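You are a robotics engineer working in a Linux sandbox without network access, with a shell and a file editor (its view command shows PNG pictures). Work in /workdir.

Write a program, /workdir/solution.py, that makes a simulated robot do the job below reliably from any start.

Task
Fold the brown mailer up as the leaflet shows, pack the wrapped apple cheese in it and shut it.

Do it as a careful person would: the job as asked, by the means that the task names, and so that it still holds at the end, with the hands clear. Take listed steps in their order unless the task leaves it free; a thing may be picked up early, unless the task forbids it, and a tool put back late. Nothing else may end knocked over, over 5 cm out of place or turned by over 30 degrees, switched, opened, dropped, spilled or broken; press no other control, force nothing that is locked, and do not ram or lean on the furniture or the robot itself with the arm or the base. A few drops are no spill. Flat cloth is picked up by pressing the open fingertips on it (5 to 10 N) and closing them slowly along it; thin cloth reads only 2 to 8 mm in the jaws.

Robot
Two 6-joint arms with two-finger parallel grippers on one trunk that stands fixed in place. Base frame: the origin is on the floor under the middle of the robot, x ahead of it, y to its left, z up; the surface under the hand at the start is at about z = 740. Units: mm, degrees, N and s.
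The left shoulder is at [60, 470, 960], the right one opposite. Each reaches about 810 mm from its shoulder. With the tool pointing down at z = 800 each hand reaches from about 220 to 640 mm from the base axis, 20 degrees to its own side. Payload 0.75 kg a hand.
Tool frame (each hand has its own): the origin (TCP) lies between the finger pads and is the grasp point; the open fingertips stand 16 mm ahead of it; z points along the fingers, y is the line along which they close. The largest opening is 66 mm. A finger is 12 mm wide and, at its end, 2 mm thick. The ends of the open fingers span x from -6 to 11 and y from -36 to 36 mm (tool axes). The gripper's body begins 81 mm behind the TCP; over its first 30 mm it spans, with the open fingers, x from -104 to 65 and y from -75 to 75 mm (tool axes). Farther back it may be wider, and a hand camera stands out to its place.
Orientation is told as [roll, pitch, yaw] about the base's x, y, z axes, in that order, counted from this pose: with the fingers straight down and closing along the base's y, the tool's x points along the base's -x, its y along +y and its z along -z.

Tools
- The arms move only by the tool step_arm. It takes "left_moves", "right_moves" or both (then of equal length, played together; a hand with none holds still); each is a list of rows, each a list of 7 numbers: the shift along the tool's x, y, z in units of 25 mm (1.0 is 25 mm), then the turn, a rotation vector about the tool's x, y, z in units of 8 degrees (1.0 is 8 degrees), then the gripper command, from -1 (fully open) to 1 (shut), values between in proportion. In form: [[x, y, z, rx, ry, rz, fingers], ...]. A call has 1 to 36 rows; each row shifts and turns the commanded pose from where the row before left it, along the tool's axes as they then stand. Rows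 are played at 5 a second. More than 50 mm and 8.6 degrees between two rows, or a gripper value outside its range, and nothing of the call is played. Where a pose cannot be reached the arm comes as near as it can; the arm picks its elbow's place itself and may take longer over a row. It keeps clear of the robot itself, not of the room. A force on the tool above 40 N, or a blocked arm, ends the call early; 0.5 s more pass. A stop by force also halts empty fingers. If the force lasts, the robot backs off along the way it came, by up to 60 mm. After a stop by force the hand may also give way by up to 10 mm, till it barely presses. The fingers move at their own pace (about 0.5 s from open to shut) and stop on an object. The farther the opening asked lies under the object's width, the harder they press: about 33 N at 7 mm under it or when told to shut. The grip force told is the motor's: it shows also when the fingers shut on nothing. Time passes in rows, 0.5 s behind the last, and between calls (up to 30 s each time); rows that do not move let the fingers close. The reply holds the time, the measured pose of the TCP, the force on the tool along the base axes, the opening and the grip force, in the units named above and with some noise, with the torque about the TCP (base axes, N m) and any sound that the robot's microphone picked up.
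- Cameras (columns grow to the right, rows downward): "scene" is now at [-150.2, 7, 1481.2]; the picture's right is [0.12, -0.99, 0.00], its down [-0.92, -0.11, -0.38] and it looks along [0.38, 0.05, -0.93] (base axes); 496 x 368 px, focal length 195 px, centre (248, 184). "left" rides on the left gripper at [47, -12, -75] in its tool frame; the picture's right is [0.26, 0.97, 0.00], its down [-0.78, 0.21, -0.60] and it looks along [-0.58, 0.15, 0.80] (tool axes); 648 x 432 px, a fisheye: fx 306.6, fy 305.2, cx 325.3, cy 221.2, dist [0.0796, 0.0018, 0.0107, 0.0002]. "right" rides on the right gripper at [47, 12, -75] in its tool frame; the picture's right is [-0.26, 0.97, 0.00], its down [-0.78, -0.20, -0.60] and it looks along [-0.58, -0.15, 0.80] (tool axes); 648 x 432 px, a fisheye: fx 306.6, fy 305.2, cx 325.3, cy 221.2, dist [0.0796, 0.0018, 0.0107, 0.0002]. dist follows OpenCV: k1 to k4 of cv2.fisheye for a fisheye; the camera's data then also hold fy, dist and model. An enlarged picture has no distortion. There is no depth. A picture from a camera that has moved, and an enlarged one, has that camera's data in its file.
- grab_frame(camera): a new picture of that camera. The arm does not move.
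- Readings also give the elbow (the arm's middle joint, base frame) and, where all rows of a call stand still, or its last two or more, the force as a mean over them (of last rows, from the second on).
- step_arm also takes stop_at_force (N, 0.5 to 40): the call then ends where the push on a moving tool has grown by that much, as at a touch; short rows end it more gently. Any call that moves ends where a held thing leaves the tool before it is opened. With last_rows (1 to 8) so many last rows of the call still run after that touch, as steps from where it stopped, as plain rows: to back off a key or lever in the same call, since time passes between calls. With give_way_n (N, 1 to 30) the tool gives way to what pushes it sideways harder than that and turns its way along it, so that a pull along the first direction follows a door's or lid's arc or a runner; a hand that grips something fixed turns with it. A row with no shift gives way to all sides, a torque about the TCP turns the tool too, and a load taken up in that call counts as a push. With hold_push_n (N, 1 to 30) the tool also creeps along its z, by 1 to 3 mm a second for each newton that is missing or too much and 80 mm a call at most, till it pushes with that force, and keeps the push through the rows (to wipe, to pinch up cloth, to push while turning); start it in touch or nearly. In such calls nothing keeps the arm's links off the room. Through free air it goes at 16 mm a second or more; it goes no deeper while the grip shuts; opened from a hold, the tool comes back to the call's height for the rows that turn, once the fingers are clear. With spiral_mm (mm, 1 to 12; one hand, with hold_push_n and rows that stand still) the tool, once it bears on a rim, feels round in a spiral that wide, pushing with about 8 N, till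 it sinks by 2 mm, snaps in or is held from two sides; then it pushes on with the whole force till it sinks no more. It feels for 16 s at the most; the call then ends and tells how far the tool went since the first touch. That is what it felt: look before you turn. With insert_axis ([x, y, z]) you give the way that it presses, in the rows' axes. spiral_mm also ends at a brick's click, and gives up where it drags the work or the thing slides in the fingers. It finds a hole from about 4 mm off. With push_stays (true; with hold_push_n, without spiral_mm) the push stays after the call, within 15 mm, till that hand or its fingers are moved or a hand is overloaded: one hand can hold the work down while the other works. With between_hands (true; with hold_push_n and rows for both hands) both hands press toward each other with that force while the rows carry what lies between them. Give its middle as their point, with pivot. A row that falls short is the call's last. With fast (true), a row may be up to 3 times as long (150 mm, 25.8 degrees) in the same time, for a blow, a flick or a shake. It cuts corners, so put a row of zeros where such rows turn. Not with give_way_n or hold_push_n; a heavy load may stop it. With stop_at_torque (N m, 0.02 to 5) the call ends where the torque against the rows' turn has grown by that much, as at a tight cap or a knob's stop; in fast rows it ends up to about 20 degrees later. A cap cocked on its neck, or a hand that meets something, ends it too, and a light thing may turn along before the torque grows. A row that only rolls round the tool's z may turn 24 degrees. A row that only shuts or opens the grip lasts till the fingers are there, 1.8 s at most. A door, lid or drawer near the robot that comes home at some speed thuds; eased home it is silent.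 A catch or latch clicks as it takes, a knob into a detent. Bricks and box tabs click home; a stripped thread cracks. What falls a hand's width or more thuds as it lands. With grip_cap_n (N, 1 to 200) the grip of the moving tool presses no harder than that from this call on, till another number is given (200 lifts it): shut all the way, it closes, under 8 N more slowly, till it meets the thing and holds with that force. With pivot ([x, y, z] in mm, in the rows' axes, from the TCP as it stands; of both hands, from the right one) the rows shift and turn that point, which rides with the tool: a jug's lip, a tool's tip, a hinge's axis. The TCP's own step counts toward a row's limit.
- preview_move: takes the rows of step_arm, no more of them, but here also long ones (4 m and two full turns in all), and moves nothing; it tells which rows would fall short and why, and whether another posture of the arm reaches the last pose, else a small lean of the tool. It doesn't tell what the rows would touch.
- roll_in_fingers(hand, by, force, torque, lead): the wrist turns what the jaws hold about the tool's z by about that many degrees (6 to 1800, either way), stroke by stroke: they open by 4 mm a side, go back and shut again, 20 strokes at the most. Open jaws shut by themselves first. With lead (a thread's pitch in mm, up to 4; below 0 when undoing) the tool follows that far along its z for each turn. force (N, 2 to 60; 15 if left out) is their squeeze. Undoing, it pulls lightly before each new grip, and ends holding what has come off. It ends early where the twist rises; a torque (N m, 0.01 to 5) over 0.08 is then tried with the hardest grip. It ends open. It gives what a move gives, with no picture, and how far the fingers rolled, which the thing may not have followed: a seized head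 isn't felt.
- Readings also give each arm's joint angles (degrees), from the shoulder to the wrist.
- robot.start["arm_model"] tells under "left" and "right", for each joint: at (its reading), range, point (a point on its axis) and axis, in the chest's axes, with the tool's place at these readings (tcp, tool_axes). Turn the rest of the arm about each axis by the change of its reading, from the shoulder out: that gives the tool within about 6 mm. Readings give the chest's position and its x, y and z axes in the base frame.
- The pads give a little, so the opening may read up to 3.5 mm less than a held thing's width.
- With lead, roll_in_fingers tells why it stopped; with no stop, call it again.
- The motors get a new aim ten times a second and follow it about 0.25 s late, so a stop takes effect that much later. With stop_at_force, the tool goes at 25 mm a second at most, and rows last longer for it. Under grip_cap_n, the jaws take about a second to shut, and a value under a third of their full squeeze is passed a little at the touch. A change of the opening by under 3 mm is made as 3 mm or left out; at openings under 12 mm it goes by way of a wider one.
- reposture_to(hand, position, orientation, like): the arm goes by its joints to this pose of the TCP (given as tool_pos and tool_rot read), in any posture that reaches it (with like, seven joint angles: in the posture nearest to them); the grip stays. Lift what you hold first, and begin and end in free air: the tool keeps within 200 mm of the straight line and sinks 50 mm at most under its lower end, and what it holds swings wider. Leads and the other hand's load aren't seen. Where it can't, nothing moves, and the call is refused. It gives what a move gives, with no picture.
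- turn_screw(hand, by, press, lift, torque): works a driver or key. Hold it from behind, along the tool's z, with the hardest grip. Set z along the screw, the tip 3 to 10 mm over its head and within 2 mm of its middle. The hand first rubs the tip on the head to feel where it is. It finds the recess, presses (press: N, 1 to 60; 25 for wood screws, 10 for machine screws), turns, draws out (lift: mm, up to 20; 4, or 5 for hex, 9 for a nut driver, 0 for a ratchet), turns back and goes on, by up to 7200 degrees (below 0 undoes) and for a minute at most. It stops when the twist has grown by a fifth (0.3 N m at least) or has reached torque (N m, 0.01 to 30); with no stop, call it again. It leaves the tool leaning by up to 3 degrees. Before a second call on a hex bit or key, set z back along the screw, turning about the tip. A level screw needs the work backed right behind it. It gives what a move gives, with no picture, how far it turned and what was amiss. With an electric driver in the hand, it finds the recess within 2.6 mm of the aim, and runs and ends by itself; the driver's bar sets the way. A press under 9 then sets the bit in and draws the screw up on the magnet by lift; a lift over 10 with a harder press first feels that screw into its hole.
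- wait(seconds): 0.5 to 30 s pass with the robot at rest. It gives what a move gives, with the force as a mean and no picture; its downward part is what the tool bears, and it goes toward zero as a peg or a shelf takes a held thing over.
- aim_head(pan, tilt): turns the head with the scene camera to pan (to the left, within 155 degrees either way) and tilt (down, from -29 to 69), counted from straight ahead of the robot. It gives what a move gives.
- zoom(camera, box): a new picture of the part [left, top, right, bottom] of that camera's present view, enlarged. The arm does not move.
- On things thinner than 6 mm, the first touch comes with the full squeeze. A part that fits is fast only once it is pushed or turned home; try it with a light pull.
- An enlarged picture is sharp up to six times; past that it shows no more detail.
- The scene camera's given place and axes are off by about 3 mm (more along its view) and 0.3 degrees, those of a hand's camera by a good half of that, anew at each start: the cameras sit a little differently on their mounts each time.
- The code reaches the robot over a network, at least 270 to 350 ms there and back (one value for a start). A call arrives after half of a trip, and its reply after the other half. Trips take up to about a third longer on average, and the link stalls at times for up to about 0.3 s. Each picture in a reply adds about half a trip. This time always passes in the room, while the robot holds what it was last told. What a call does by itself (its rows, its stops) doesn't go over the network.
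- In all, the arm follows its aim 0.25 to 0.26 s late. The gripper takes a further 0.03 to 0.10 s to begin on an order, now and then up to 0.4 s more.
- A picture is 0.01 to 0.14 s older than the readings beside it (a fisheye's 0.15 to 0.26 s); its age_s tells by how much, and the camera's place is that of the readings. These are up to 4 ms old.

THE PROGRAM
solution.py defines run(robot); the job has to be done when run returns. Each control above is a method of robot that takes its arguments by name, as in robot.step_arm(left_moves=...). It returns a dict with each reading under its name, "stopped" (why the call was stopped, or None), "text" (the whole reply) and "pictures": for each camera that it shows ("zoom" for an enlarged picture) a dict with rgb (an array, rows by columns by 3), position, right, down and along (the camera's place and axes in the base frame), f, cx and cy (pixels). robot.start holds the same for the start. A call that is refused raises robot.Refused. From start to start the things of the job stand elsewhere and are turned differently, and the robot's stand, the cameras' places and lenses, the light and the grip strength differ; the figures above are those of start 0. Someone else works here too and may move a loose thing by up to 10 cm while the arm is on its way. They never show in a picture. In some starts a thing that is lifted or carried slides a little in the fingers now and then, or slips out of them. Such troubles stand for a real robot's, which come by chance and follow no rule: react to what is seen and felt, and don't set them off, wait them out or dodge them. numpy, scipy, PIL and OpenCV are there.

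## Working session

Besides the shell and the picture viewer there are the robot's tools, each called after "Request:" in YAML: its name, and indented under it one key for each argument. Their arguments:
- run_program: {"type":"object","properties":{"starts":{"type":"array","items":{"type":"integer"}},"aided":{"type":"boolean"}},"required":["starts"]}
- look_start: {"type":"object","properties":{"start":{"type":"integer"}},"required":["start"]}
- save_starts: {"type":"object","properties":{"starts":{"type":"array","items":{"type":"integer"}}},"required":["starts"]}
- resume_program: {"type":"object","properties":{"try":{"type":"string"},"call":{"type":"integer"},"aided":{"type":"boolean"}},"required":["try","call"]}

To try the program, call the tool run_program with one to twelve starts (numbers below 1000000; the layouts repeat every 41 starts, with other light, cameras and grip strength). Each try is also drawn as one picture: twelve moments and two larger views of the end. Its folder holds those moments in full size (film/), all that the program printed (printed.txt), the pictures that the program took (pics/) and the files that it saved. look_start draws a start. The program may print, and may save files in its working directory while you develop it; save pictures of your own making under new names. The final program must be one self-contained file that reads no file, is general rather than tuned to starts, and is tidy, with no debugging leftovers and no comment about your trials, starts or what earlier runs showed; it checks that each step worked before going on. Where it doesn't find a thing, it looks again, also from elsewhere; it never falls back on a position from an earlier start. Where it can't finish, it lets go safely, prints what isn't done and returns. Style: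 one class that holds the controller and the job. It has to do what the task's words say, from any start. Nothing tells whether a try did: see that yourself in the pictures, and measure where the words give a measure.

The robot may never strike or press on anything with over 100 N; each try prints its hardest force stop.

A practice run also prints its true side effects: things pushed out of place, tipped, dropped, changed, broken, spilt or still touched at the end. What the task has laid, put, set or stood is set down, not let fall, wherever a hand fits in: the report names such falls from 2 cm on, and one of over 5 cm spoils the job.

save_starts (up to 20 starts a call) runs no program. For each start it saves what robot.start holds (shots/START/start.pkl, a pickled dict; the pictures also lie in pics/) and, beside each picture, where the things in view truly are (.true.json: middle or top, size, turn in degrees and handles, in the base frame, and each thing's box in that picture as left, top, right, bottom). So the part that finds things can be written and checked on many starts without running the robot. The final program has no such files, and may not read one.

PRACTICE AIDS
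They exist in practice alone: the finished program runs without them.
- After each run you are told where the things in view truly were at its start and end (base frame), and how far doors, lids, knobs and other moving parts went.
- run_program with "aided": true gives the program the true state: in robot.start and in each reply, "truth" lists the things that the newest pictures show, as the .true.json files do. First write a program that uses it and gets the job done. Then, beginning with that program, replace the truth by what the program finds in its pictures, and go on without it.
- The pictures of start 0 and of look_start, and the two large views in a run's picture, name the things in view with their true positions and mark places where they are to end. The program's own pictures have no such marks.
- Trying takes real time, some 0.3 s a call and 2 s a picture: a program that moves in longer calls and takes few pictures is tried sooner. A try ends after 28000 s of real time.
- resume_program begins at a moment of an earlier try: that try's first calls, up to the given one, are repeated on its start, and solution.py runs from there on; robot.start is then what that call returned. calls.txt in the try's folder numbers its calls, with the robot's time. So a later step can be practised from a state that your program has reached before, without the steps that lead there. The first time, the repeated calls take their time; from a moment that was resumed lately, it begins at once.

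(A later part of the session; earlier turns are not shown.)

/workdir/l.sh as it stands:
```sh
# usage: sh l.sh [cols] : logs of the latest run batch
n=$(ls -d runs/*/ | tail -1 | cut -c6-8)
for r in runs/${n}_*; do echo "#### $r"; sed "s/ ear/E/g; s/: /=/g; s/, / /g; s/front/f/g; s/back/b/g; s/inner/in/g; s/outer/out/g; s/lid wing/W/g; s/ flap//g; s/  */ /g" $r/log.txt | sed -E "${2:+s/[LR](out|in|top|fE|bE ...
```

Request:
resume_program:
  try: "054_start39"
  call: 432
  aided: true

```text
start 39: the program ran to its end; ended at 938 s after 26 calls; force stops 0; side effects: none; picture: runs/055_start39/film.png
truly, at the start (base frame, mm): brown mailer middle [320.0, 117.0, 741.0], turned -89.0 degrees; wrapped apple cheese middle [266.0, -230.0, 756.0], turned -92.0 degrees; brown mailer inside top [324.0, 117.0, 743.0], turned -89.0 degrees; brown mailer left outer wall middle [316.0, 247.0, 741.0], turned to 0.0 degrees (shut 90.0, open 0.0); brown mailer right inner wall middle [325.0, -82.0, 741.0], turned to 0.0 degrees (shut 90.0, open 0.0); brown mailer back wall middle [413.0, 120.0, 741.0], turned to -0.0 degrees (shut 90.0, open 0.0); brown mailer right wall top middle [324.0, -47.0, 741.0], turned to 0.0 degrees (shut 90.0, open 0.0); brown mailer front wall middle [227.0, 115.0, 741.0], turned to 0.0 degrees (shut 90.0, open 0.0); brown mailer right front ear middle [231.0, -7.0, 741.0], turned to -0.0 degrees (shut 90.0, open 0.0); brown mailer right outer wall middle [323.0, -13.0, 741.0], turned to 0.0 degrees (shut 90.0, open 0.0); brown mailer left back ear middle [408.0, 242.0, 741.0], turned to 0.0 degrees (shut 90.0, open 0.0); brown mailer left wall top middle [315.0, 282.0, 741.0], turned to 0.0 degrees (shut 90.0, open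 0.0); brown mailer left front ear middle [225.0, 237.0, 741.0], turned to -0.0 degrees (shut 90.0, open 0.0); brown mailer left inner wall middle [314.0, 316.0, 741.0], turned to 0.0 degrees (shut 90.0, open 0.0); brown mailer right back ear middle [414.0, -3.0, 741.0], turned to 0.0 degrees (shut 90.0, open 0.0); brown mailer lid middle [504.0, 122.0, 741.0], turned to 0.0 degrees (shut 90.0, open 0.0)
truly, at the end (base frame, mm): brown mailer middle [382.0, 12.0, 741.0], turned -89.0 degrees; wrapped apple cheese middle [382.0, 9.0, 759.0], turned 1.0 degrees; brown mailer left wall top middle [380.0, 107.0, 805.0], turned to 80.4 degrees (shut 90.0, open 0.0); brown mailer right wall top middle [384.0, -83.0, 805.0], turned to 82.2 degrees (shut 90.0, open 0.0); brown mailer left outer wall middle [380.0, 110.0, 773.0], turned to 89.6 degrees (shut 90.0, open 0.0); brown mailer left lid wing middle [376.0, 99.0, 793.0], turned to 88.8 degrees (shut 90.0, open 0.0); brown mailer right outer wall middle [384.0, -87.0, 773.0], turned to 89.7 degrees (shut 90.0, open 0.0); brown mailer right lid wing middle [379.0, -76.0, 793.0], turned to 87.9 degrees (shut 90.0, open 0.0); brown mailer left inner wall middle [380.0, 103.0, 775.0], turned to 98.9 degrees (shut 90.0, open 0.0); brown mailer right inner wall middle [383.0, -80.0, 774.0], turned to 98.2 degrees (shut 90.0, open 0.0); brown mailer right front ear middle [350.0, -84.0, 771.0], turned to 89.6 degrees (shut 90.0, open 0.0); brown mailer lid middle [383.0, 12.0, 816.0], turned to 78.0 degrees (shut 90.0, open 0.0); brown mailer tuck flap middle [301.0, 10.0, 812.0], turned to 42.9 degrees (shut 90.0, open 0.0); brown mailer front wall middle [321.0, 11.0, 773.0], turned to 90.9 degrees (shut 90.0, open 0.0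); brown mailer back wall middle [442.0, 13.0, 773.0], turned to 91.2 degrees (shut 90.0, open 0.0)
truly, parts that move: brown mailer left outer wall turns from 90 (shut) to 0 (open) degrees: 0 at the start, 0 to 89.6 on the way, 89.6 at the end; brown mailer right inner wall turns from 90 (shut) to 0 (open) degrees: 0 at the start, 0 to 98.4 on the way, 98.2 at the end; brown mailer back wall turns from 90 (shut) to 0 (open) degrees: -0 at the start, -0 to 91.2 on the way, 91.2 at the end; brown mailer right wall top turns from 90 (shut) to 0 (open) degrees: 0 at the start, 0 to 82.2 on the way, 82.2 at the end; brown mailer front wall turns from 90 (shut) to 0 (open) degrees: 0 at the start, 0 to 91.2 on the way, 90.9 at the end; brown mailer right front ear turns from 90 (shut) to 0 (open) degrees: -0 at the start, -0 to 90 on the way, 89.6 at the end; brown mailer right outer wall turns from 90 (shut) to 0 (open) degrees: 0 at the start, 0 to 90.4 on the way, 89.7 at the end; brown mailer left back ear turns from 90 (shut) to 0 (open) degrees: 0 at the start, 0 to 0 on the way, 0 at the end
```

```bash
cd /workdir; sh l.sh 170 1
```

```text
#### runs/055_start39
resumed at call 432 882.2 882.2
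>> shut_lid
443 r tip [-5.5 94.4 66. ] err [-0.4 -0.9 -1.9] F [-3.2 -4. 22.3] w 0.0 [-5.5 94.4 66. ] 16.7
443 l tip [-74.4 36.4 121.8] err [ 1.9 0.5 -0.1] F [ 5.4 -4.4 -1.7] w 57.8 [-17.3 28.6 126.9]
 ang 444 {b=91 f=89 lid=53 LW=88 RW=89 tuck=60} [382.0 12.0 741.0] 1.0 0
445 r tip [-5.5 94.6 65.9] err [-0.4 -1. -2. ] F [-2.8 -4.1 23.5] w 0.0 [-5.5 94.6 65.9] 16.5
445 l tip [-58.5 33.1 90.3] err [-4.4 -1.5 -1.6] F [-1.1 1.6 5.8] w 45.9 [-26.5 28.1 122.8]
 ang 446 {b=91 f=89 lid=57 LW=88 RW=89 tuck=100} [382.0 12.0 741.0] 1.0 0
447 r tip [-5.9 94.5 65.9] err [-0.8 -1. -2. ] F [-4. -3.8 23.1] w 0.0 [-5.9 94.5 65.9] 16.5
447 l tip [-64.5 32.4 69.3] err [-4.9 -1.8 -5. ] F [ 1.2 -3.1 4.5] w 38.9 [-38.6 28.3 98. ]
 ang 448 {b=91 f=91 lid=72 LW=89 RW=89 tuck=92} [382.0 12.0 741.0] 1.0 0
449 r tip [-5.9 94.5 65.9] err [-0.8 -1. -2. ] F [-2.3 -4.4 23.4] w 0.0 [-5.9 94.5 65.9] 16.8
449 l tip [-79.5 36.2 96.5] err [ 1.9 1.2 -6.7] F [-3.7 3.6 3.9] w 44.9 [-36.4 30.3 85.5]
 ang 450 {b=91 f=91 lid=79 LW=89 RW=88 tuck=55} [382.0 12.0 741.0] 1.0 0
451 r tip [-5.4 94.1 66.5] err [-0.3 -0.6 -1.5] F [-2.2 -4.3 23. ] w 0.0 [-5.4 94.1 66.5] 16.8
451 l tip [-80.2 32.1 67.4] err [ 6.2 -2.6 7.6] F [ 1.1 1.8 19.8] w 44.9 [-35.9 26.2 70.8]
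 ang 452 {b=91 f=91 lid=87 LW=89 RW=88 tuck=36} [382.0 12.0 741.0] 1.0 0
 ang 455 {b=91 f=91 lid=78 LW=89 RW=88 tuck=43} [382.0 12.0 741.0] 1.0 0
== shut_lid=call 456 t 926.6 377.5 8.4 0.9
 ang 458 {b=91 f=91 lid=78 LW=89 RW=88 tuck=43} [382.0 12.0 741.0] 1.0 0
```

```bash
cd /workdir && ls && wc -l core.py harness.py solution.py dr.py col.py dry.py && cat solution.py && cat harness.py
```

```text
__pycache__
box.txt
col.py
core.py
dev.py
dr.py
dry.py
fitk.py
fr.py
geo.py
geo2.py
harness.py
he.pkl
he.py
he2.py
he3.py
l.sh
pics
runs
sheet.py
shots
solution.py
start0
survey.py
t.py
t1.py
t2.py
t3.py
t4.py
t5.py
t6.py
t7.py
t8.py
top.py
vis.py
 1192 core.py
   76 harness.py
    7 solution.py
   39 dr.py
   58 col.py
   43 dry.py
 1415 total
import sys; sys.path.insert(0,'/workdir')
from harness import *
@guard
def run(robot):
    d=Dev(robot,'054_start39')
    d.step('shut_lid')
    d.call('wait',seconds=10); d.look()
import sys,pickle,glob,builtins,traceback,time
import numpy as np, core
from core import *
np.set_printoptions(precision=1,suppress=True,linewidth=200)
_f=[]
def log(*a):
    if not _f: _f.append(open('log.txt','w'))
    builtins.print(*[f'{x:.1f}' if isinstance(x,(float,np.floating)) else {k:round(float(v),1) if isinstance(v,(float,np.floating)) else v for k,v in x.items()} if isinstance(x,dict) else x for x in a],file=_f[0],flush=True)
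core.print=log
class Dev(MailerJob):
    def __init__(s,robot,run=None):
        s.n=0; s.truth={}; s.rec=[]
        if run is None: super().__init__(robot)
        else:
            snaps=[pickle.load(open(f,'rb')) for f in glob.glob(f'/workdir/runs/{run}/snap*.pkl')]
            sn=min(snaps,key=lambda x:abs(x['readings']['time_s']-robot.start.get('time_s',x['readings']['time_s'])))
            s.__dict__.update(sn); s.robot=robot; s.rec=[]; log('resumed at call',s.n,s.readings['time_s'],robot.start.get('time_s'))
        s.note(robot.start)
    def note(s,r):
        for t in r.get('truth') or []: s.truth[t['name'].replace('brown mailer','').strip() or 'base']=t
    def call(s,tool,**a):
        s.n+=1; r=super().call(tool,**a); s.note(r)
        if tool=='zoom': s.last_zoom=r['pictures']['zoom']
        if tool in('step_arm','reposture_to'):
            extra=[l[:170] for l in r['text'].split('\n') if l.strip() and not l.startswith(('left_','right_','time_s','chest','head pan','truth')) and 'joints allow' not in l and 'stops so far' not in l]
            if r['stopped'] or extra: log('   !',s.n,r['stopped'] or extra)
        return r
    def snap(s,name):
        s.call('wait',seconds=0.5)
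        d={k:v for k,v in s.__dict__.items() if k not in('robot','rec')}; d['readings']={k:v for k,v in s.readings.items() if k!='pictures'}
        pickle.dump(d,open(f'snap{s.n}.pkl','wb')); log(f'== {name}: call {s.n} t {s.readings["time_s"]}',*[s.mailer[k] for k in('x','y','heading')])
    def sight(s,side):
        b=s.true_pose(side); ok=super().sight(side); a=s.true_pose(side)
        log('sight',HAND[side],ok,a[0]-b[0],turn_of(a[1]@b[1].T),s.calibration[side]); return ok
    def say(s,side,finger=0,*more):
        m=s.true_pose(side,s.joints[side])[0]
        log(s.n,HAND[side][0],'tip',s.fingertip(side,finger),'err',s.true_pose(side)[0]-m,'F',s.read(side,'contact_force'),'w',s.read(side,'width'),*more)
    def shot(s,P=(20,0,40),size=420):
        v=s.zoom(to_world(s.mailer,vec(*P)),size); s.angles(); return v
    def angles(s):
        b=s.truth.get('base')
        if b: log('   ang',s.n,{k.replace(' wall','').replace('left ','L').replace('right ','R'):round(t['now']) for k,t in s.truth.items() if 'now' in t and abs(t['now'])>1.5 and 'switch' not in k}.__repr__().replace("'",''),b['centre'],b['yaw']+90,b['tilt'])
    def true_state(s):
        b=s.truth['base']; m={'x':b['centre'][0],'y':b['centre'][1],'heading':b['yaw']+90}
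        for k,t in s.truth.items():
            if 'now' in t and 'switch' not in k: m[k.replace('wall top','top').replace(' wall','').replace('lid wing','wing').replace(' flap','')]=t['now']
        return m
    def note_crease(s,sides,f,shot=False):
        for side in sides: s.say(side,f,s.fingertip(side,-f),s.read(side,'grip_force'))
        if shot: s.shot(size=600)
    def note_peak(s,side=LEFT):
        s.say(side,1,s.fingertip(side,-1))
        s.shot(size=600)
    def closeup(s,side,P,half=90):
        v=s.hand_view(side)[0]; c=np.clip(project(v,to_world(s.mailer,vec(*P))),(half,half*.67),(648-half,432-half*.67))
        s.call('zoom',camera=HAND[side],box=[int(x) for x in np.r_[c-(half,half*.67),c+(half,half*.67)]])
    def look(s,*names):
        v=s.zoom(to_world(s.mailer,vec(30,0,50)),560); s.angles(); m=s.true_state()
        if not hasattr(s,'bias'): s.bias={k:s.mailer[k]-m[k] for k in'xy'}
        for k in'xy': m[k]+=s.bias[k]
        pickle.dump((s.last_zoom,s.scene_error,s.mailer,m),open(f'look{s.n}.pkl','wb'))
        about=to_world(m,(0,0,0)); c,_,agree,found=fit_camera(v,m,about,vec(3,3,.01,.001,.001,1),5)
        s.mailer={**m,'x':m['x']-c[0],'y':m['y']-c[1],'heading':m['heading']-c[5]}
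    def step(s,name,*a):
        log('>>',name,*a[:1])
        try: getattr(s,name)(*a)
        except Stopped as e: log('STOP',str(e)[:60]); s.recover()
        s.look(); s.snap(name)
    def stages(s,*names):
        for n in names:
            getattr(s,n)(); s.snap(n)
def guard(f):
    def run(robot):
        try: f(robot)
        except Exception: log(traceback.format_exc()[-900:])
    return run
```

```bash
cd /workdir && sed -n 1,520p core.py
```

```text
"""Fold a roll-end mailer, pack the cheese in it and shut it, with two soft-jointed arms."""
import re

import cv2
import numpy as np
from scipy.optimize import least_squares
from scipy.spatial.transform import Rotation

LEFT, RIGHT = 1, -1
HAND = {LEFT: 'left', RIGHT: 'right'}
TABLE = 740.0                 # height of the table top
HALF = 1.4                    # half the card's thickness
TIP = 16.0                    # from the TCP to the fingertips
OPEN = 66.0                   # largest opening of the fingers


def vec(*values):
    return np.array(values, float)


def turn(x, y, z):
    """Rotation matrix of a rotation vector in degrees."""
    return Rotation.from_rotvec([x, y, z], degrees=True).as_matrix()


def turn_of(matrix):
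    return Rotation.from_matrix(matrix).as_rotvec(degrees=True)


def polar(angle):
    return vec(np.cos(np.radians(angle)), np.sin(np.radians(angle)))


# ---------------------------------------------------------------- the arms

DOWN = np.diag([-1.0, 1.0, -1.0])
JOINT_AXES = vec((0, 0, 1), (0, 1, 0), (0, 1, 0), (1, 0, 0), (0, 1, 0), (1, 0, 0))
JOINT_STEPS = vec((60, -470, 960), (0, 0, 0), (60, 0, 300), (300, 0, 0), (0, 0, 0), (0, 0, 0))
FLANGE = vec((0, 0, 1), (0, 1, 0), (-1, 0, 0))
WRIST_TO_TCP = 199.8
JOINT_LOW = vec(-170, -100, 8, -170, 4, -170)
JOINT_HIGH = vec(170, 68, 174, 170, 122, 170)
STIFFNESS = np.radians(vec(65, 230, 230, 60, 90, 15))            # N m per degree
CALIBRATION_SPREAD = vec(1, 1, 1, 3, 3, 4, 5, 5, 5, 2, 2, 2)     # joint zeros, shift of the arm, shift of its camera


def mirror(side):
    """Takes what is written for the left hand to the given hand."""
    return np.diag([1.0, side, 1.0])


def to_world(place, point, side=LEFT):
    """A point in the frame of a thing on the table, written for its left side, in the robot's frame."""
    return vec(place['x'], place['y'], TABLE) + point @ mirror(side) @ turn(0, 0, -place['heading'])


def from_world(place, point, side=LEFT):
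    return (point - vec(place['x'], place['y'], TABLE)) @ turn(0, 0, place['heading']) @ mirror(side)


def aim(azimuth, dip, roll=0, lean=0):
    """Tool axes pointing to azimuth, dip below level, rolled about z, then leant about the closing line."""
    return turn(0, 0, azimuth) @ turn(0, dip - 90, 0) @ DOWN @ turn(0, 0, roll) @ turn(0, lean, 0)


def arm_chain(side, joints):
    """TCP, tool axes, and the origin and axis of each joint."""
    point, axes, origins, hinges = np.zeros(3), np.eye(3), [], []
    rotations = Rotation.from_rotvec(JOINT_AXES * (joints - vec(0, 0, 90, 0, 0, 0))[:, None], degrees=True)
    for step, axis, rotation in zip(JOINT_STEPS, JOINT_AXES, rotations.as_matrix()):
        point = point + axes @ step
        origins.append(point)
        hinges.append(axes @ axis)
        axes = axes @ rotation
    flip = mirror(-side)
    return (flip @ (point + axes[:, 0] * WRIST_TO_TCP), flip @ axes @ FLANGE @ flip,
            origins @ flip, -side * (hinges @ flip))


def arm_joints(side, point, axes):
    """Joint angles for a tool pose, or None where the arm does not reach it."""
    flip = mirror(-side)
    axes = flip @ axes @ flip
    wrist = flip @ point - axes[:, 2] * WRIST_TO_TCP - JOINT_STEPS[0]
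    upper, fore = np.linalg.norm(JOINT_STEPS[2]), JOINT_STEPS[3, 0]
    cosine = (wrist @ wrist - upper ** 2 - fore ** 2) / (2 * upper * fore)
    if abs(cosine) > 1:
        return None
    bend, crook = np.arccos(cosine), np.arctan2(JOINT_STEPS[2, 0], JOINT_STEPS[2, 2])
    lift = np.arctan2(np.hypot(*wrist[:2]), wrist[2]) - np.arctan2(fore * np.sin(bend), upper + fore * cosine)
    first = np.degrees([np.arctan2(wrist[1], wrist[0]), lift - crook, bend + crook])
    rest = (turn(0, 0, first[0]) @ turn(0, first[1] + first[2] - 90, 0)).T @ axes @ FLANGE.T
    joints = np.r_[first, np.degrees([np.arctan2(rest[1, 0], -rest[2, 0]), np.arccos(np.clip(rest[0, 0], -1, 1)),
                                      np.arctan2(rest[0, 1], rest[0, 2])])]
    return joints if (joints > JOINT_LOW).all() and (joints < JOINT_HIGH).all() else None


def servo_lead(side, joints, sense, force):
    """How far the joints' aim must lead them against sag, friction and a force exerted by the fingertips."""
    point, axes, origins, hinges = arm_chain(side, joints)

    def torque(at, load):
        return np.cross(hinges, at - origins) @ load / 1000

    weight = (torque(origins[2], vec(0, 0, 9.8)) * (np.arange(6) < 2) + torque(origins[3], vec(0, 0, 2.9))
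              + torque(point + axes @ vec(-10, 0, -110), vec(0, 0, 8.8)))
    friction = vec(0.3, 0.1 * abs(weight[1]), 0.62, 0.25, 0.3, 0.4)
    return (weight * vec(0, 0.15, 0.16, 0.4, 0.4, 0) + friction * sense
            + torque(point + axes[:, 2] * TIP, force) / STIFFNESS)


def row_between(start, end):
    """The row of step_arm that leads from one commanded pose and opening to the next."""
    shift, twist = (end[0] - start[0]) @ start[1], turn_of(start[1].T @ end[1])
    return [*(shift / 25).tolist(), *(twist / 8).tolist(), float(np.clip(1 - 2 * end[2] / OPEN, -1, 1))]


# ---------------------------------------------------------------- the blank
# Mailer frame: origin under the middle of the base, x toward the lid, y to the left.

def cut_blank():
    """For each panel: its parent, a point and the axis of its crease, and its outline in the flat blank."""
    def whole(half):
        return half + [(x, -y) for x, y in half[::-1]]

    panels = {
        'base': (None, (0, 0, 0), (0, 0, 1), whole([(-61.5, 98.2), (61.5, 98.2)])),
        'front': ('base', (-61.5, 0, 0), (0, 1, 0),
                  whole([(-113.5, 1), (-116.5, 8), (-124.5, 11.5), (-124.5, 95), (-61.5, 95)])),
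        'back': ('base', (61.5, 0, 0), (0, -1, 0), whole([(61.5, 95), (124.4, 95)])),
        'lid': ('back', (124.4, 0, 0), (0, -1, 0), whole([(124.4, 87), (244.1, 87)])),
        'tuck': ('lid', (244.1, 0, 0), (0, -1, 0),
                 whole([(244.1, 82.5), (284, 82.5), (293, 80), (299.6, 73.5), (302, 64.5)]))}
    ear = [(65, 95), (65, 148), (68.5, 152), (107, 152), (120, 128), (122, 95)]
    flaps = [
        ('front ear', 'front', [(-x, y) for x, y in ear]),
        ('back ear', 'back', ear),
        ('outer', 'base', [(-63, 98.2), (-63, 161.4), (63, 161.4), (63, 98.2)]),
        ('top', '{} outer', [(-58.5, 161.4), (-58.5, 168.1), (58.5, 168.1), (58.5, 161.4)]),
        ('inner', '{} top', [(-58.5, 168.1), (-56, 229), (-45, 229), (-43, 232), (-22, 232), (-20, 229), (20, 229),
                             (22, 232), (43, 232), (45, 229), (56, 229), (58.5, 168.1)]),
        ('wing', 'lid', [(126.4, 87), (128.4, 95), (133.4, 105), (141.3, 115), (152.5, 125), (178.5, 141),
                         (219.5, 141), (238, 87)])]
    for side, hand in HAND.items():
        for name, parent, outline in flaps:
            panels[f'{hand} {name}'] = (parent.format(hand), (0, side * outline[0][1], 0), (side, 0, 0),
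                                        [(x, side * y) for x, y in outline])
    return panels


def trace_blank():
    """Points along all panel edges with their outward normals and panels, and a stencil of each panel."""
    points, normals, owners, stencils = [], [], [], []
    for index, (_, _, _, outline) in enumerate(BLANK.values()):
        outline = vec(*outline)
        if cv2.contourArea(outline.astype('f4'), True) < 0:
            outline = outline[::-1]
        stencil = np.zeros(STENCIL_SIZE, np.uint8)
        cv2.fillPoly(stencil, [np.round((outline + STENCIL_ORIGIN)[:, ::-1] * 32).astype('i4')], 1, shift=4)
        stencils.append(stencil)
        for start, end in zip(outline, np.roll(outline, -1, 0)):
            length = np.linalg.norm(end - start)
            count = int(length / 5)
            for share in (np.arange(count) + 0.5) / max(count, 1):
                points.append([*(start + share * (end - start)), 0])
                normals.append(np.cross([*(end - start), 0], (0, 0, 1)) / length)
                owners.append(index)
    return vec(*points), vec(*normals), np.array(owners), stencils


BLANK = cut_blank()
PANELS = list(BLANK)
STENCIL_ORIGIN, STENCIL_SIZE = vec(140, 250), (920, 1000)       # two cells to the millimetre
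EDGE_POINTS, EDGE_NORMALS, EDGE_PANELS, STENCILS = trace_blank()


def panel_frames(mailer):
    """Axes and origins that take each panel from the flat blank to where it is; mailer holds place and angles."""
    axes, origins = [], []
    for name, (parent, point, axis, _) in BLANK.items():
        if parent is None:
            axes.append(turn(0, 0, mailer['heading']))
            origins.append(vec(mailer['x'], mailer['y'], TABLE + HALF))
        else:
            above, fold = PANELS.index(parent), turn(*vec(*axis) * mailer.get(name, 0))
            axes.append(axes[above] @ fold)
            origins.append(origins[above] + axes[above] @ (point - fold @ point))
    return vec(*axes), vec(*origins)


def panel_frame(panel, angles):
    """Axes and origin that take one panel from the flat blank to its place in the mailer frame."""
    axes, origins = panel_frames({**angles, 'x': 0, 'y': 0, 'heading': 0})
    return axes[PANELS.index(panel)], origins[PANELS.index(panel)] - vec(0, 0, TABLE)


def spot(panel, point, angles):
    """Where a point of the flat blank (its z counted from the card's middle) gets to in the mailer frame."""
    axes, origin = panel_frame(panel, angles)
    return axes @ point + origin


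def first_hits(frames, eye, targets):
    """For rays from the eye through the targets: the first panel met (-1 for none) and how far before the target."""
    rays = targets - eye
    nearest, met = np.full(len(rays), np.inf), np.full(len(rays), -1)
    for index, (axes, origin) in enumerate(zip(*frames)):
        start, way = (eye - origin) @ axes, rays @ axes
        share = -start[2] / np.where(abs(way[:, 2]) < 1e-9, 1e-9, way[:, 2])
        cell = np.round((start[:2] + share[:, None] * way[:, :2] + STENCIL_ORIGIN) * 2)
        cell = np.clip(cell, 0, vec(*STENCIL_SIZE) - 1).astype(int)
        hit = (share > 0) & (share < nearest) & (STENCILS[index][cell[:, 0], cell[:, 1]] > 0)
        nearest[hit], met[hit] = share[hit], index
    return met, (1 - nearest) * np.linalg.norm(rays, axis=1)


def panel_edges(frames, eye):
    """The edge points as seen from the eye (on the rim that bounds the card), their normals and tangents."""
    axes, origins = frames[0][EDGE_PANELS], frames[1][EDGE_PANELS]
    points = np.einsum('nij,nj->ni', axes, EDGE_POINTS) + origins
    normals, faces = np.einsum('nij,nj->ni', axes, EDGE_NORMALS), axes[:, :, 2]
    rim = -np.sign(((points - eye) * faces).sum(1) * ((points - eye) * normals).sum(1))
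    return points + HALF * rim[:, None] * faces, normals, np.cross(faces, normals)


# ---------------------------------------------------------------- pictures

def make_view(picture):
    """A picture's camera, with its brightness, redness and the masks of card and of table."""
    rgb = cv2.GaussianBlur(np.asarray(picture['rgb'], 'f4'), (0, 0), 0.8) + 4
    red, green, blue = rgb.transpose(2, 0, 1)
    redness, yellowness = (red - green) / (red + green), (green - blue) / (green + blue)
    return {'eye': vec(*picture['position']), 'axes': vec(picture['right'], picture['down'], picture['along']).T,
            'focus': vec(picture['f'], picture.get('fy') or picture['f']), 'centre': vec(picture['cx'], picture['cy']),
            'fisheye': picture.get('dist'), 'rgb': rgb, 'light': rgb.mean(2), 'redness': redness,
            'card': ((redness > 0.035) & (yellowness > 0.05)).astype('f4'),
            'wrap': ((redness > -0.03) & (rgb.max(2) > 0.5 * np.percentile(rgb.max(2), 90))).astype('f4'),
            'table': ((redness < -0.03) & (yellowness > -0.02)).astype('f4')}


def shifted(view, about, change):
    """The view with its camera shifted by change[:3] and turned by change[3:] about a point."""
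    rotation = turn(*change[3:])
    return {**view, 'eye': about + change[:3] + rotation @ (view['eye'] - about), 'axes': rotation @ view['axes']}


def project(view, points):
    local = (points - view['eye']) @ view['axes']
    if view['fisheye'] is None:
        scale = 1 / np.maximum(local[..., 2], 1e-3)
    else:
        radius = np.maximum(np.hypot(local[..., 0], local[..., 1]), 1e-9)
        angle = np.arctan2(radius, local[..., 2])
        scale = angle * np.polyval([*view['fisheye'][::-1], 1], angle ** 2) / radius
    return local[..., :2] * scale[..., None] * view['focus'] + view['centre']


def sample(image, pixels):
    """The image's values at these pixels, zero outside it."""
    grid = np.clip(pixels.reshape(-1, pixels.shape[-2], 2), -9, 9999).astype('f4')
    values = cv2.remap(image, grid, None, cv2.INTER_LINEAR, borderMode=cv2.BORDER_CONSTANT, borderValue=0)
    return values.reshape(pixels.shape[:-1] + image.shape[2:])


def across(view, points, normals, tangents):
    """Pixels of edge points and the picture's unit directions that lead outward across the edge."""
    pixels = project(view, points)
    outward = (project(view, points + tangents * 0.2) - pixels)[:, ::-1] * (1, -1)
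    outward *= np.sign(((project(view, points + normals * 0.2) - pixels) * outward).sum(1))[:, None]
    return pixels, outward / (np.linalg.norm(outward, axis=1)[:, None] + 1e-9)


def find_rims(view, inside, pixels, outward, span):
    """Across each edge point: how far off the thing ends and the table begins, and whether it was found."""
    steps = np.arange(-span - 4, span + 4.1, 0.5)
    lines = pixels[:, None] + steps[None, :, None] * outward[:, None]
    thing, table, redness = sample(view[inside], lines), sample(view['table'], lines), sample(view['redness'], lines)
    strength = np.minimum(thing[:, :-16], table[:, 16:]) * (redness[:, 6:-10] - redness[:, 10:-6])
    best = (strength * np.exp(-0.5 * (steps[8:-8] / span) ** 2)).argmax(1)
    return steps[8:-8][best], strength[np.arange(len(best)), best] > 0.025


def fit_edges(pixels_of, measure, spread, spans, start=None):
    """Fits parameters, held near zero by their spread, so that modelled edges fall on the picture's edges.

    Returns them, their information matrix, and how many edge points agree and were found.
    """
    values = np.zeros(len(spread)) if start is None else vec(*start)
    prior = np.diag(1 / np.square(spread))
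    for span in spans:
        chosen, outward, offsets = measure(values, span)
        pixels = pixels_of(values)[chosen]
        slopes = np.stack([((pixels_of(values + 0.01 * unit)[chosen] - pixels) * outward).sum(1) / 0.01
                           for unit in np.eye(len(values))], 1)
        step, noise = np.zeros(len(values)), max(span / 5, 0.8)
        for _ in range(6):
            weights = 0.25 / (noise ** 2 + (offsets - slopes @ step) ** 2)
            information = slopes.T @ (slopes * weights[:, None]) + prior
            step = np.linalg.solve(information, slopes.T @ (weights * offsets) - prior @ values)
        values = values + step
    return values, information, int((abs(offsets - slopes @ step) < 1.5).sum()), len(offsets)


def fit_camera(view, mailer, about, spread, span):
    """The shift and turn of a camera that lay the mailer's outline on its picture."""
    frames = panel_frames(mailer)
    points, normals, tangents = panel_edges(frames, view['eye'])
    free = first_hits(frames, view['eye'], points + 3 * normals)[0] < 0
    points, normals, tangents = points[free], normals[free], tangents[free]

    def pixels_of(change):
        return project(shifted(view, about, change), points)

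    def measure(change, reach):
        pixels, outward = across(shifted(view, about, change), points, normals, tangents)
        offsets, found = find_rims(view, 'card', pixels, outward, reach)
        return found, outward[found], offsets[found]

    spans = [max(round(span * share), 4) for share in (1, 1, 0.8, 0.6, 0.4, 0.25, 0.15, 0.1, 0, 0)]
    return fit_edges(pixels_of, measure, spread, spans)


MAP_CELL = 4.0
MAP_X, MAP_Y = np.meshgrid(np.arange(-100, 1100, MAP_CELL), np.arange(-800, 900, MAP_CELL), indexing='ij')


def table_map(view, mask, height=0):
    """One of the view's masks as seen from straight above."""
    return sample(view[mask], project(view, np.stack([MAP_X, MAP_Y, np.full_like(MAP_X, TABLE + height)], -1)))


def match_shape(evidence, outlines, headings):
    """Where a flat shape with table all round it matches a map best, and how well (1 at best)."""
    reach, best = int((max(np.linalg.norm(outline, axis=1).max() for outline in outlines) + 25) / MAP_CELL), (None, -1)
    for heading in headings:
        shape = np.zeros((2 * reach + 1,) * 2, np.uint8)
        for outline in outlines:
            corners = outline @ turn(0, 0, heading)[:2, :2].T / MAP_CELL + reach
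            cv2.fillPoly(shape, [np.round(corners[:, ::-1]).astype('i4')], 1)
        border = cv2.dilate(shape, np.ones((11, 11), np.uint8)) - shape
        pattern = (shape / shape.sum() - border / border.sum()).astype('f4') / 2
        score = cv2.filter2D(evidence, -1, pattern, borderType=cv2.BORDER_CONSTANT)
        cell = np.unravel_index(score.argmax(), score.shape)
        if score[cell] > best[1]:
            best = {'x': MAP_X[cell], 'y': MAP_Y[cell], 'heading': float(heading)}, score[cell]
    return best


def match_blank(view):
    outlines = [vec(*panel[3]) for panel in BLANK.values()]
    return match_shape(table_map(view, 'card') - table_map(view, 'table'), outlines, range(-180, 180, 4))


CHEESE = vec(120, 55, 32)
CHEESE_ROUNDING = 0.6         # how far its rounded edges lie inside a sharp block's


def match_cheese(view, mailer):
    outline = vec((1, 1), (1, -1), (-1, -1), (-1, 1)) * (CHEESE[:2] + 8) / 2
    evidence = table_map(view, 'wrap', CHEESE[2] / 2) - table_map(view, 'table', CHEESE[2] / 2)
    cells = np.stack([MAP_X.ravel(), MAP_Y.ravel(), np.full(MAP_X.size, TABLE + CHEESE[2] / 2)], 1)
    evidence[first_hits(panel_frames(mailer), view['eye'], cells)[0].reshape(MAP_X.shape) >= 0] = -0.5
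    return match_shape(evidence, [outline], range(-90, 90, 5))


def fit_cheese(view, cheese, span):
    """Lays the outline of the cheese on its picture; also tells how many edge points agree."""
    eye, points, normals, tangents = from_world(cheese, view['eye']) - vec(0, 0, CHEESE[2] / 2), [], [], []
    for along in range(3):
        first, second = np.delete(np.eye(3), along, 0)
        for one, other in ((first, second), (first, -second), (-first, second), (-first, -second)):
            corner = (one + other) * CHEESE / 2
            if ((eye - corner) @ one > 0) != ((eye - corner) @ other > 0):
                for distance in np.arange(6 - CHEESE[along] / 2, CHEESE[along] / 2 - 5, 3):
                    points.append(corner - CHEESE_ROUNDING * (one + other) + np.eye(3)[along] * distance
                                  + vec(0, 0, CHEESE[2] / 2))
                    normals.append(one + other)
                    tangents.append(np.eye(3)[along])

    def placed(change):
        return {name: cheese[name] + step for name, step in zip(('x', 'y', 'heading'), change)}

    def pixels_of(change):
        return project(view, to_world(placed(change), vec(*points)))

    def measure(change, reach):
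        back = turn(0, 0, -placed(change)['heading'])
        pixels, outward = across(view, to_world(placed(change), vec(*points)), normals @ back, tangents @ back)
        offsets, found = find_rims(view, 'wrap', pixels, outward, reach)
        return found, outward[found], offsets[found]

    change, _, agree, _ = fit_edges(pixels_of, measure, vec(15, 15, 8), [span, span, span // 2, 6, 5])
    return placed(change), agree


# ---------------------------------------------------------------- the job

ROBOT = {'x': 0.0, 'y': 0.0, 'heading': 0.0}
FLAT_X, WORK_X = 345.0, 385.0  # how far ahead the base lies while the blank is flat, and later
STANDBY = (0, 270, 120), aim(-90, 60, -90)
CHEESE_GRIP = aim(0, 80)
CHEESE_HOLD = 10.0            # height of the fingertips on the cheese
WALL_GRIP, WALL_LEAN = -31.0, -8.0     # where and how leant the fingers work on a side wall, to clear the lid
GENTLE = 6.0                  # squeeze that leaves no dent


class Stopped(Exception):
    """A move was cut short."""


class MailerJob:
    """Controls the two arms and does the job with them."""

    def __init__(self, robot):
        self.robot = robot
        self.readings = robot.start
        self.scene = make_view(robot.start['pictures']['scene'])
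        self.scene_error = (np.zeros(3), np.zeros(6))
        self.mailer = self.cheese = None
        self.calibration = {side: np.zeros(12) for side in HAND}
        self.sightings = {side: [] for side in HAND}
        self.command = {}                                           # pose that each arm was last told
        self.joints = {}                                            # joint angles that each arm is meant to have
        self.sense = {side: np.zeros(6) for side in HAND}           # which way each joint last turned
        self.trim = {side: np.zeros(6) for side in HAND}
        self.load = {side: np.zeros(3) for side in HAND}
        self.opening = {side: OPEN for side in HAND}

    # ------------------------------------------------------------ readings

    def call(self, tool, **arguments):
        reply = getattr(self.robot, tool)(**arguments)
        if 'left_tool_pos' in reply:
            self.readings = reply
        return reply

    def read(self, side, name):
        return np.array(self.readings[f'{HAND[side]}_{name}'], float)

    def read_pose(self, side):
        return self.read(side, 'tool_pos'), Rotation.from_euler('xyz', self.read(side, 'tool_rot'), True).as_matrix() @ DOWN

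    def read_joints(self, side):
        return np.delete(self.read(side, 'joint angles'), 2)

    def true_pose(self, side, joints=None, calibration=None):
        joints = self.read_joints(side) if joints is None else joints
        calibration = self.calibration[side] if calibration is None else calibration
        point, axes = arm_chain(side, joints + calibration[:6])[:2]
        return point + calibration[6:9], axes

    def joints_for(self, side, point, axes):
        joints = arm_joints(side, point - self.calibration[side][6:9], axes)
        if joints is None:
            raise RuntimeError(f'the {HAND[side]} hand cannot reach {np.round(point)}')
        return joints - self.calibration[side][:6]

    # ------------------------------------------------------------ motion

    def at(self, side, point, axes, opening=0, finger=0, force=(0, 0, 0), free=False, place=None):
        """A waypoint that puts a fingertip (1 or -1; 0 for between them) at a point of the mailer frame.

        It is written for the left hand; force is what the tip is to exert; free ones are reached by the joints.
        """
        place = place or self.mailer
        frame = turn(0, 0, place['heading']) @ mirror(side)
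        tool = frame @ axes @ mirror(side)
        tip = to_world(place, point, side)
        return {'point': tip - tool @ vec(0, side * finger * opening / 2, TIP), 'tip': tip, 'axes': tool,
                'opening': opening, 'force': frame @ force, 'free': free}

    def fingertip(self, side, finger=0, place=None):
        """Where a fingertip truly is, in the mailer frame as written for the left hand."""
        point, axes = self.true_pose(side)
        tip = point + axes @ vec(0, side * finger * self.read(side, 'width') / 2, TIP)
        return from_world(place or self.mailer, tip, side)

    def plan(self, side, way, pace):
        """Joint angles, opening and force for each row of a way."""
        joints, opening, force, steps = self.joints[side], self.opening[side], self.load[side], []
        for goal in way:
            point, axes = self.true_pose(side, joints)
            end = self.joints_for(side, goal['point'], goal['axes'])
            twist = turn_of(axes.T @ goal['axes'])
            count = 1 + int(max(np.linalg.norm(goal['point'] - point) / pace, np.linalg.norm(twist) / min(6.5, pace / 2),
                                np.linalg.norm(goal['force'] - force) / 5, goal['free'] * abs(end - joints).max() / 9))
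            for share in np.arange(1, count + 1) / count:
                between = joints + share * (end - joints) if goal['free'] else self.joints_for(
                    side, point + share * (goal['point'] - point), axes @ turn(*share * twist))
                steps.append((between, opening + share * (goal['opening'] - opening),
                              force + share * (goal['force'] - force)))
            joints, opening, force = end, goal['opening'], goal['force']
        return steps

    def poses_for(self, side, joints, opening, force):
        """The commanded poses (mostly one) and openings that take an arm on to these joint angles."""
        self.sense[side] = np.clip(self.sense[side] + (joints - self.joints[side]) / 0.15, -1, 1)
        lead = servo_lead(side, joints, self.sense[side], force) + self.trim[side]
        point, axes = arm_chain(side, joints + lead)[:2]
        last_point, last_axes = self.command[side]
        twist = turn_of(last_axes.T @ axes)
        count = 1 + int(max(np.linalg.norm(point - last_point) / 48, np.linalg.norm(twist) / 8.4))
        self.command[side] = point, axes
        self.joints[side], self.opening[side], self.load[side] = joints, opening, force
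        return [(last_point + share * (point - last_point), last_axes @ turn(*share * twist), opening)
                for share in np.arange(1, count + 1) / count]

    def move(self, ways, pace=25, rest=0, **options):
        """Plays a list of waypoints for each hand named; pace is the length of a row."""
        plans = {side: self.plan(side, way, pace) for side, way in ways.items()}
        for side in ways:
            self.trim[side] = np.zeros(6)
        self.play(plans, rest, **options)

    def play(self, plans, rest=0, carrying=False, **options):
        """Sends the rows. Card that slips off a finger ends a call too, but only a lost load ends the move."""
        poses = {side: [(*self.command[side], self.opening[side])] for side in plans}
        for index in range(max(map(len, plans.values())) + rest):
            for side, steps in plans.items():
                poses[side] += self.poses_for(side, *steps[min(index, len(steps) - 1)])
```

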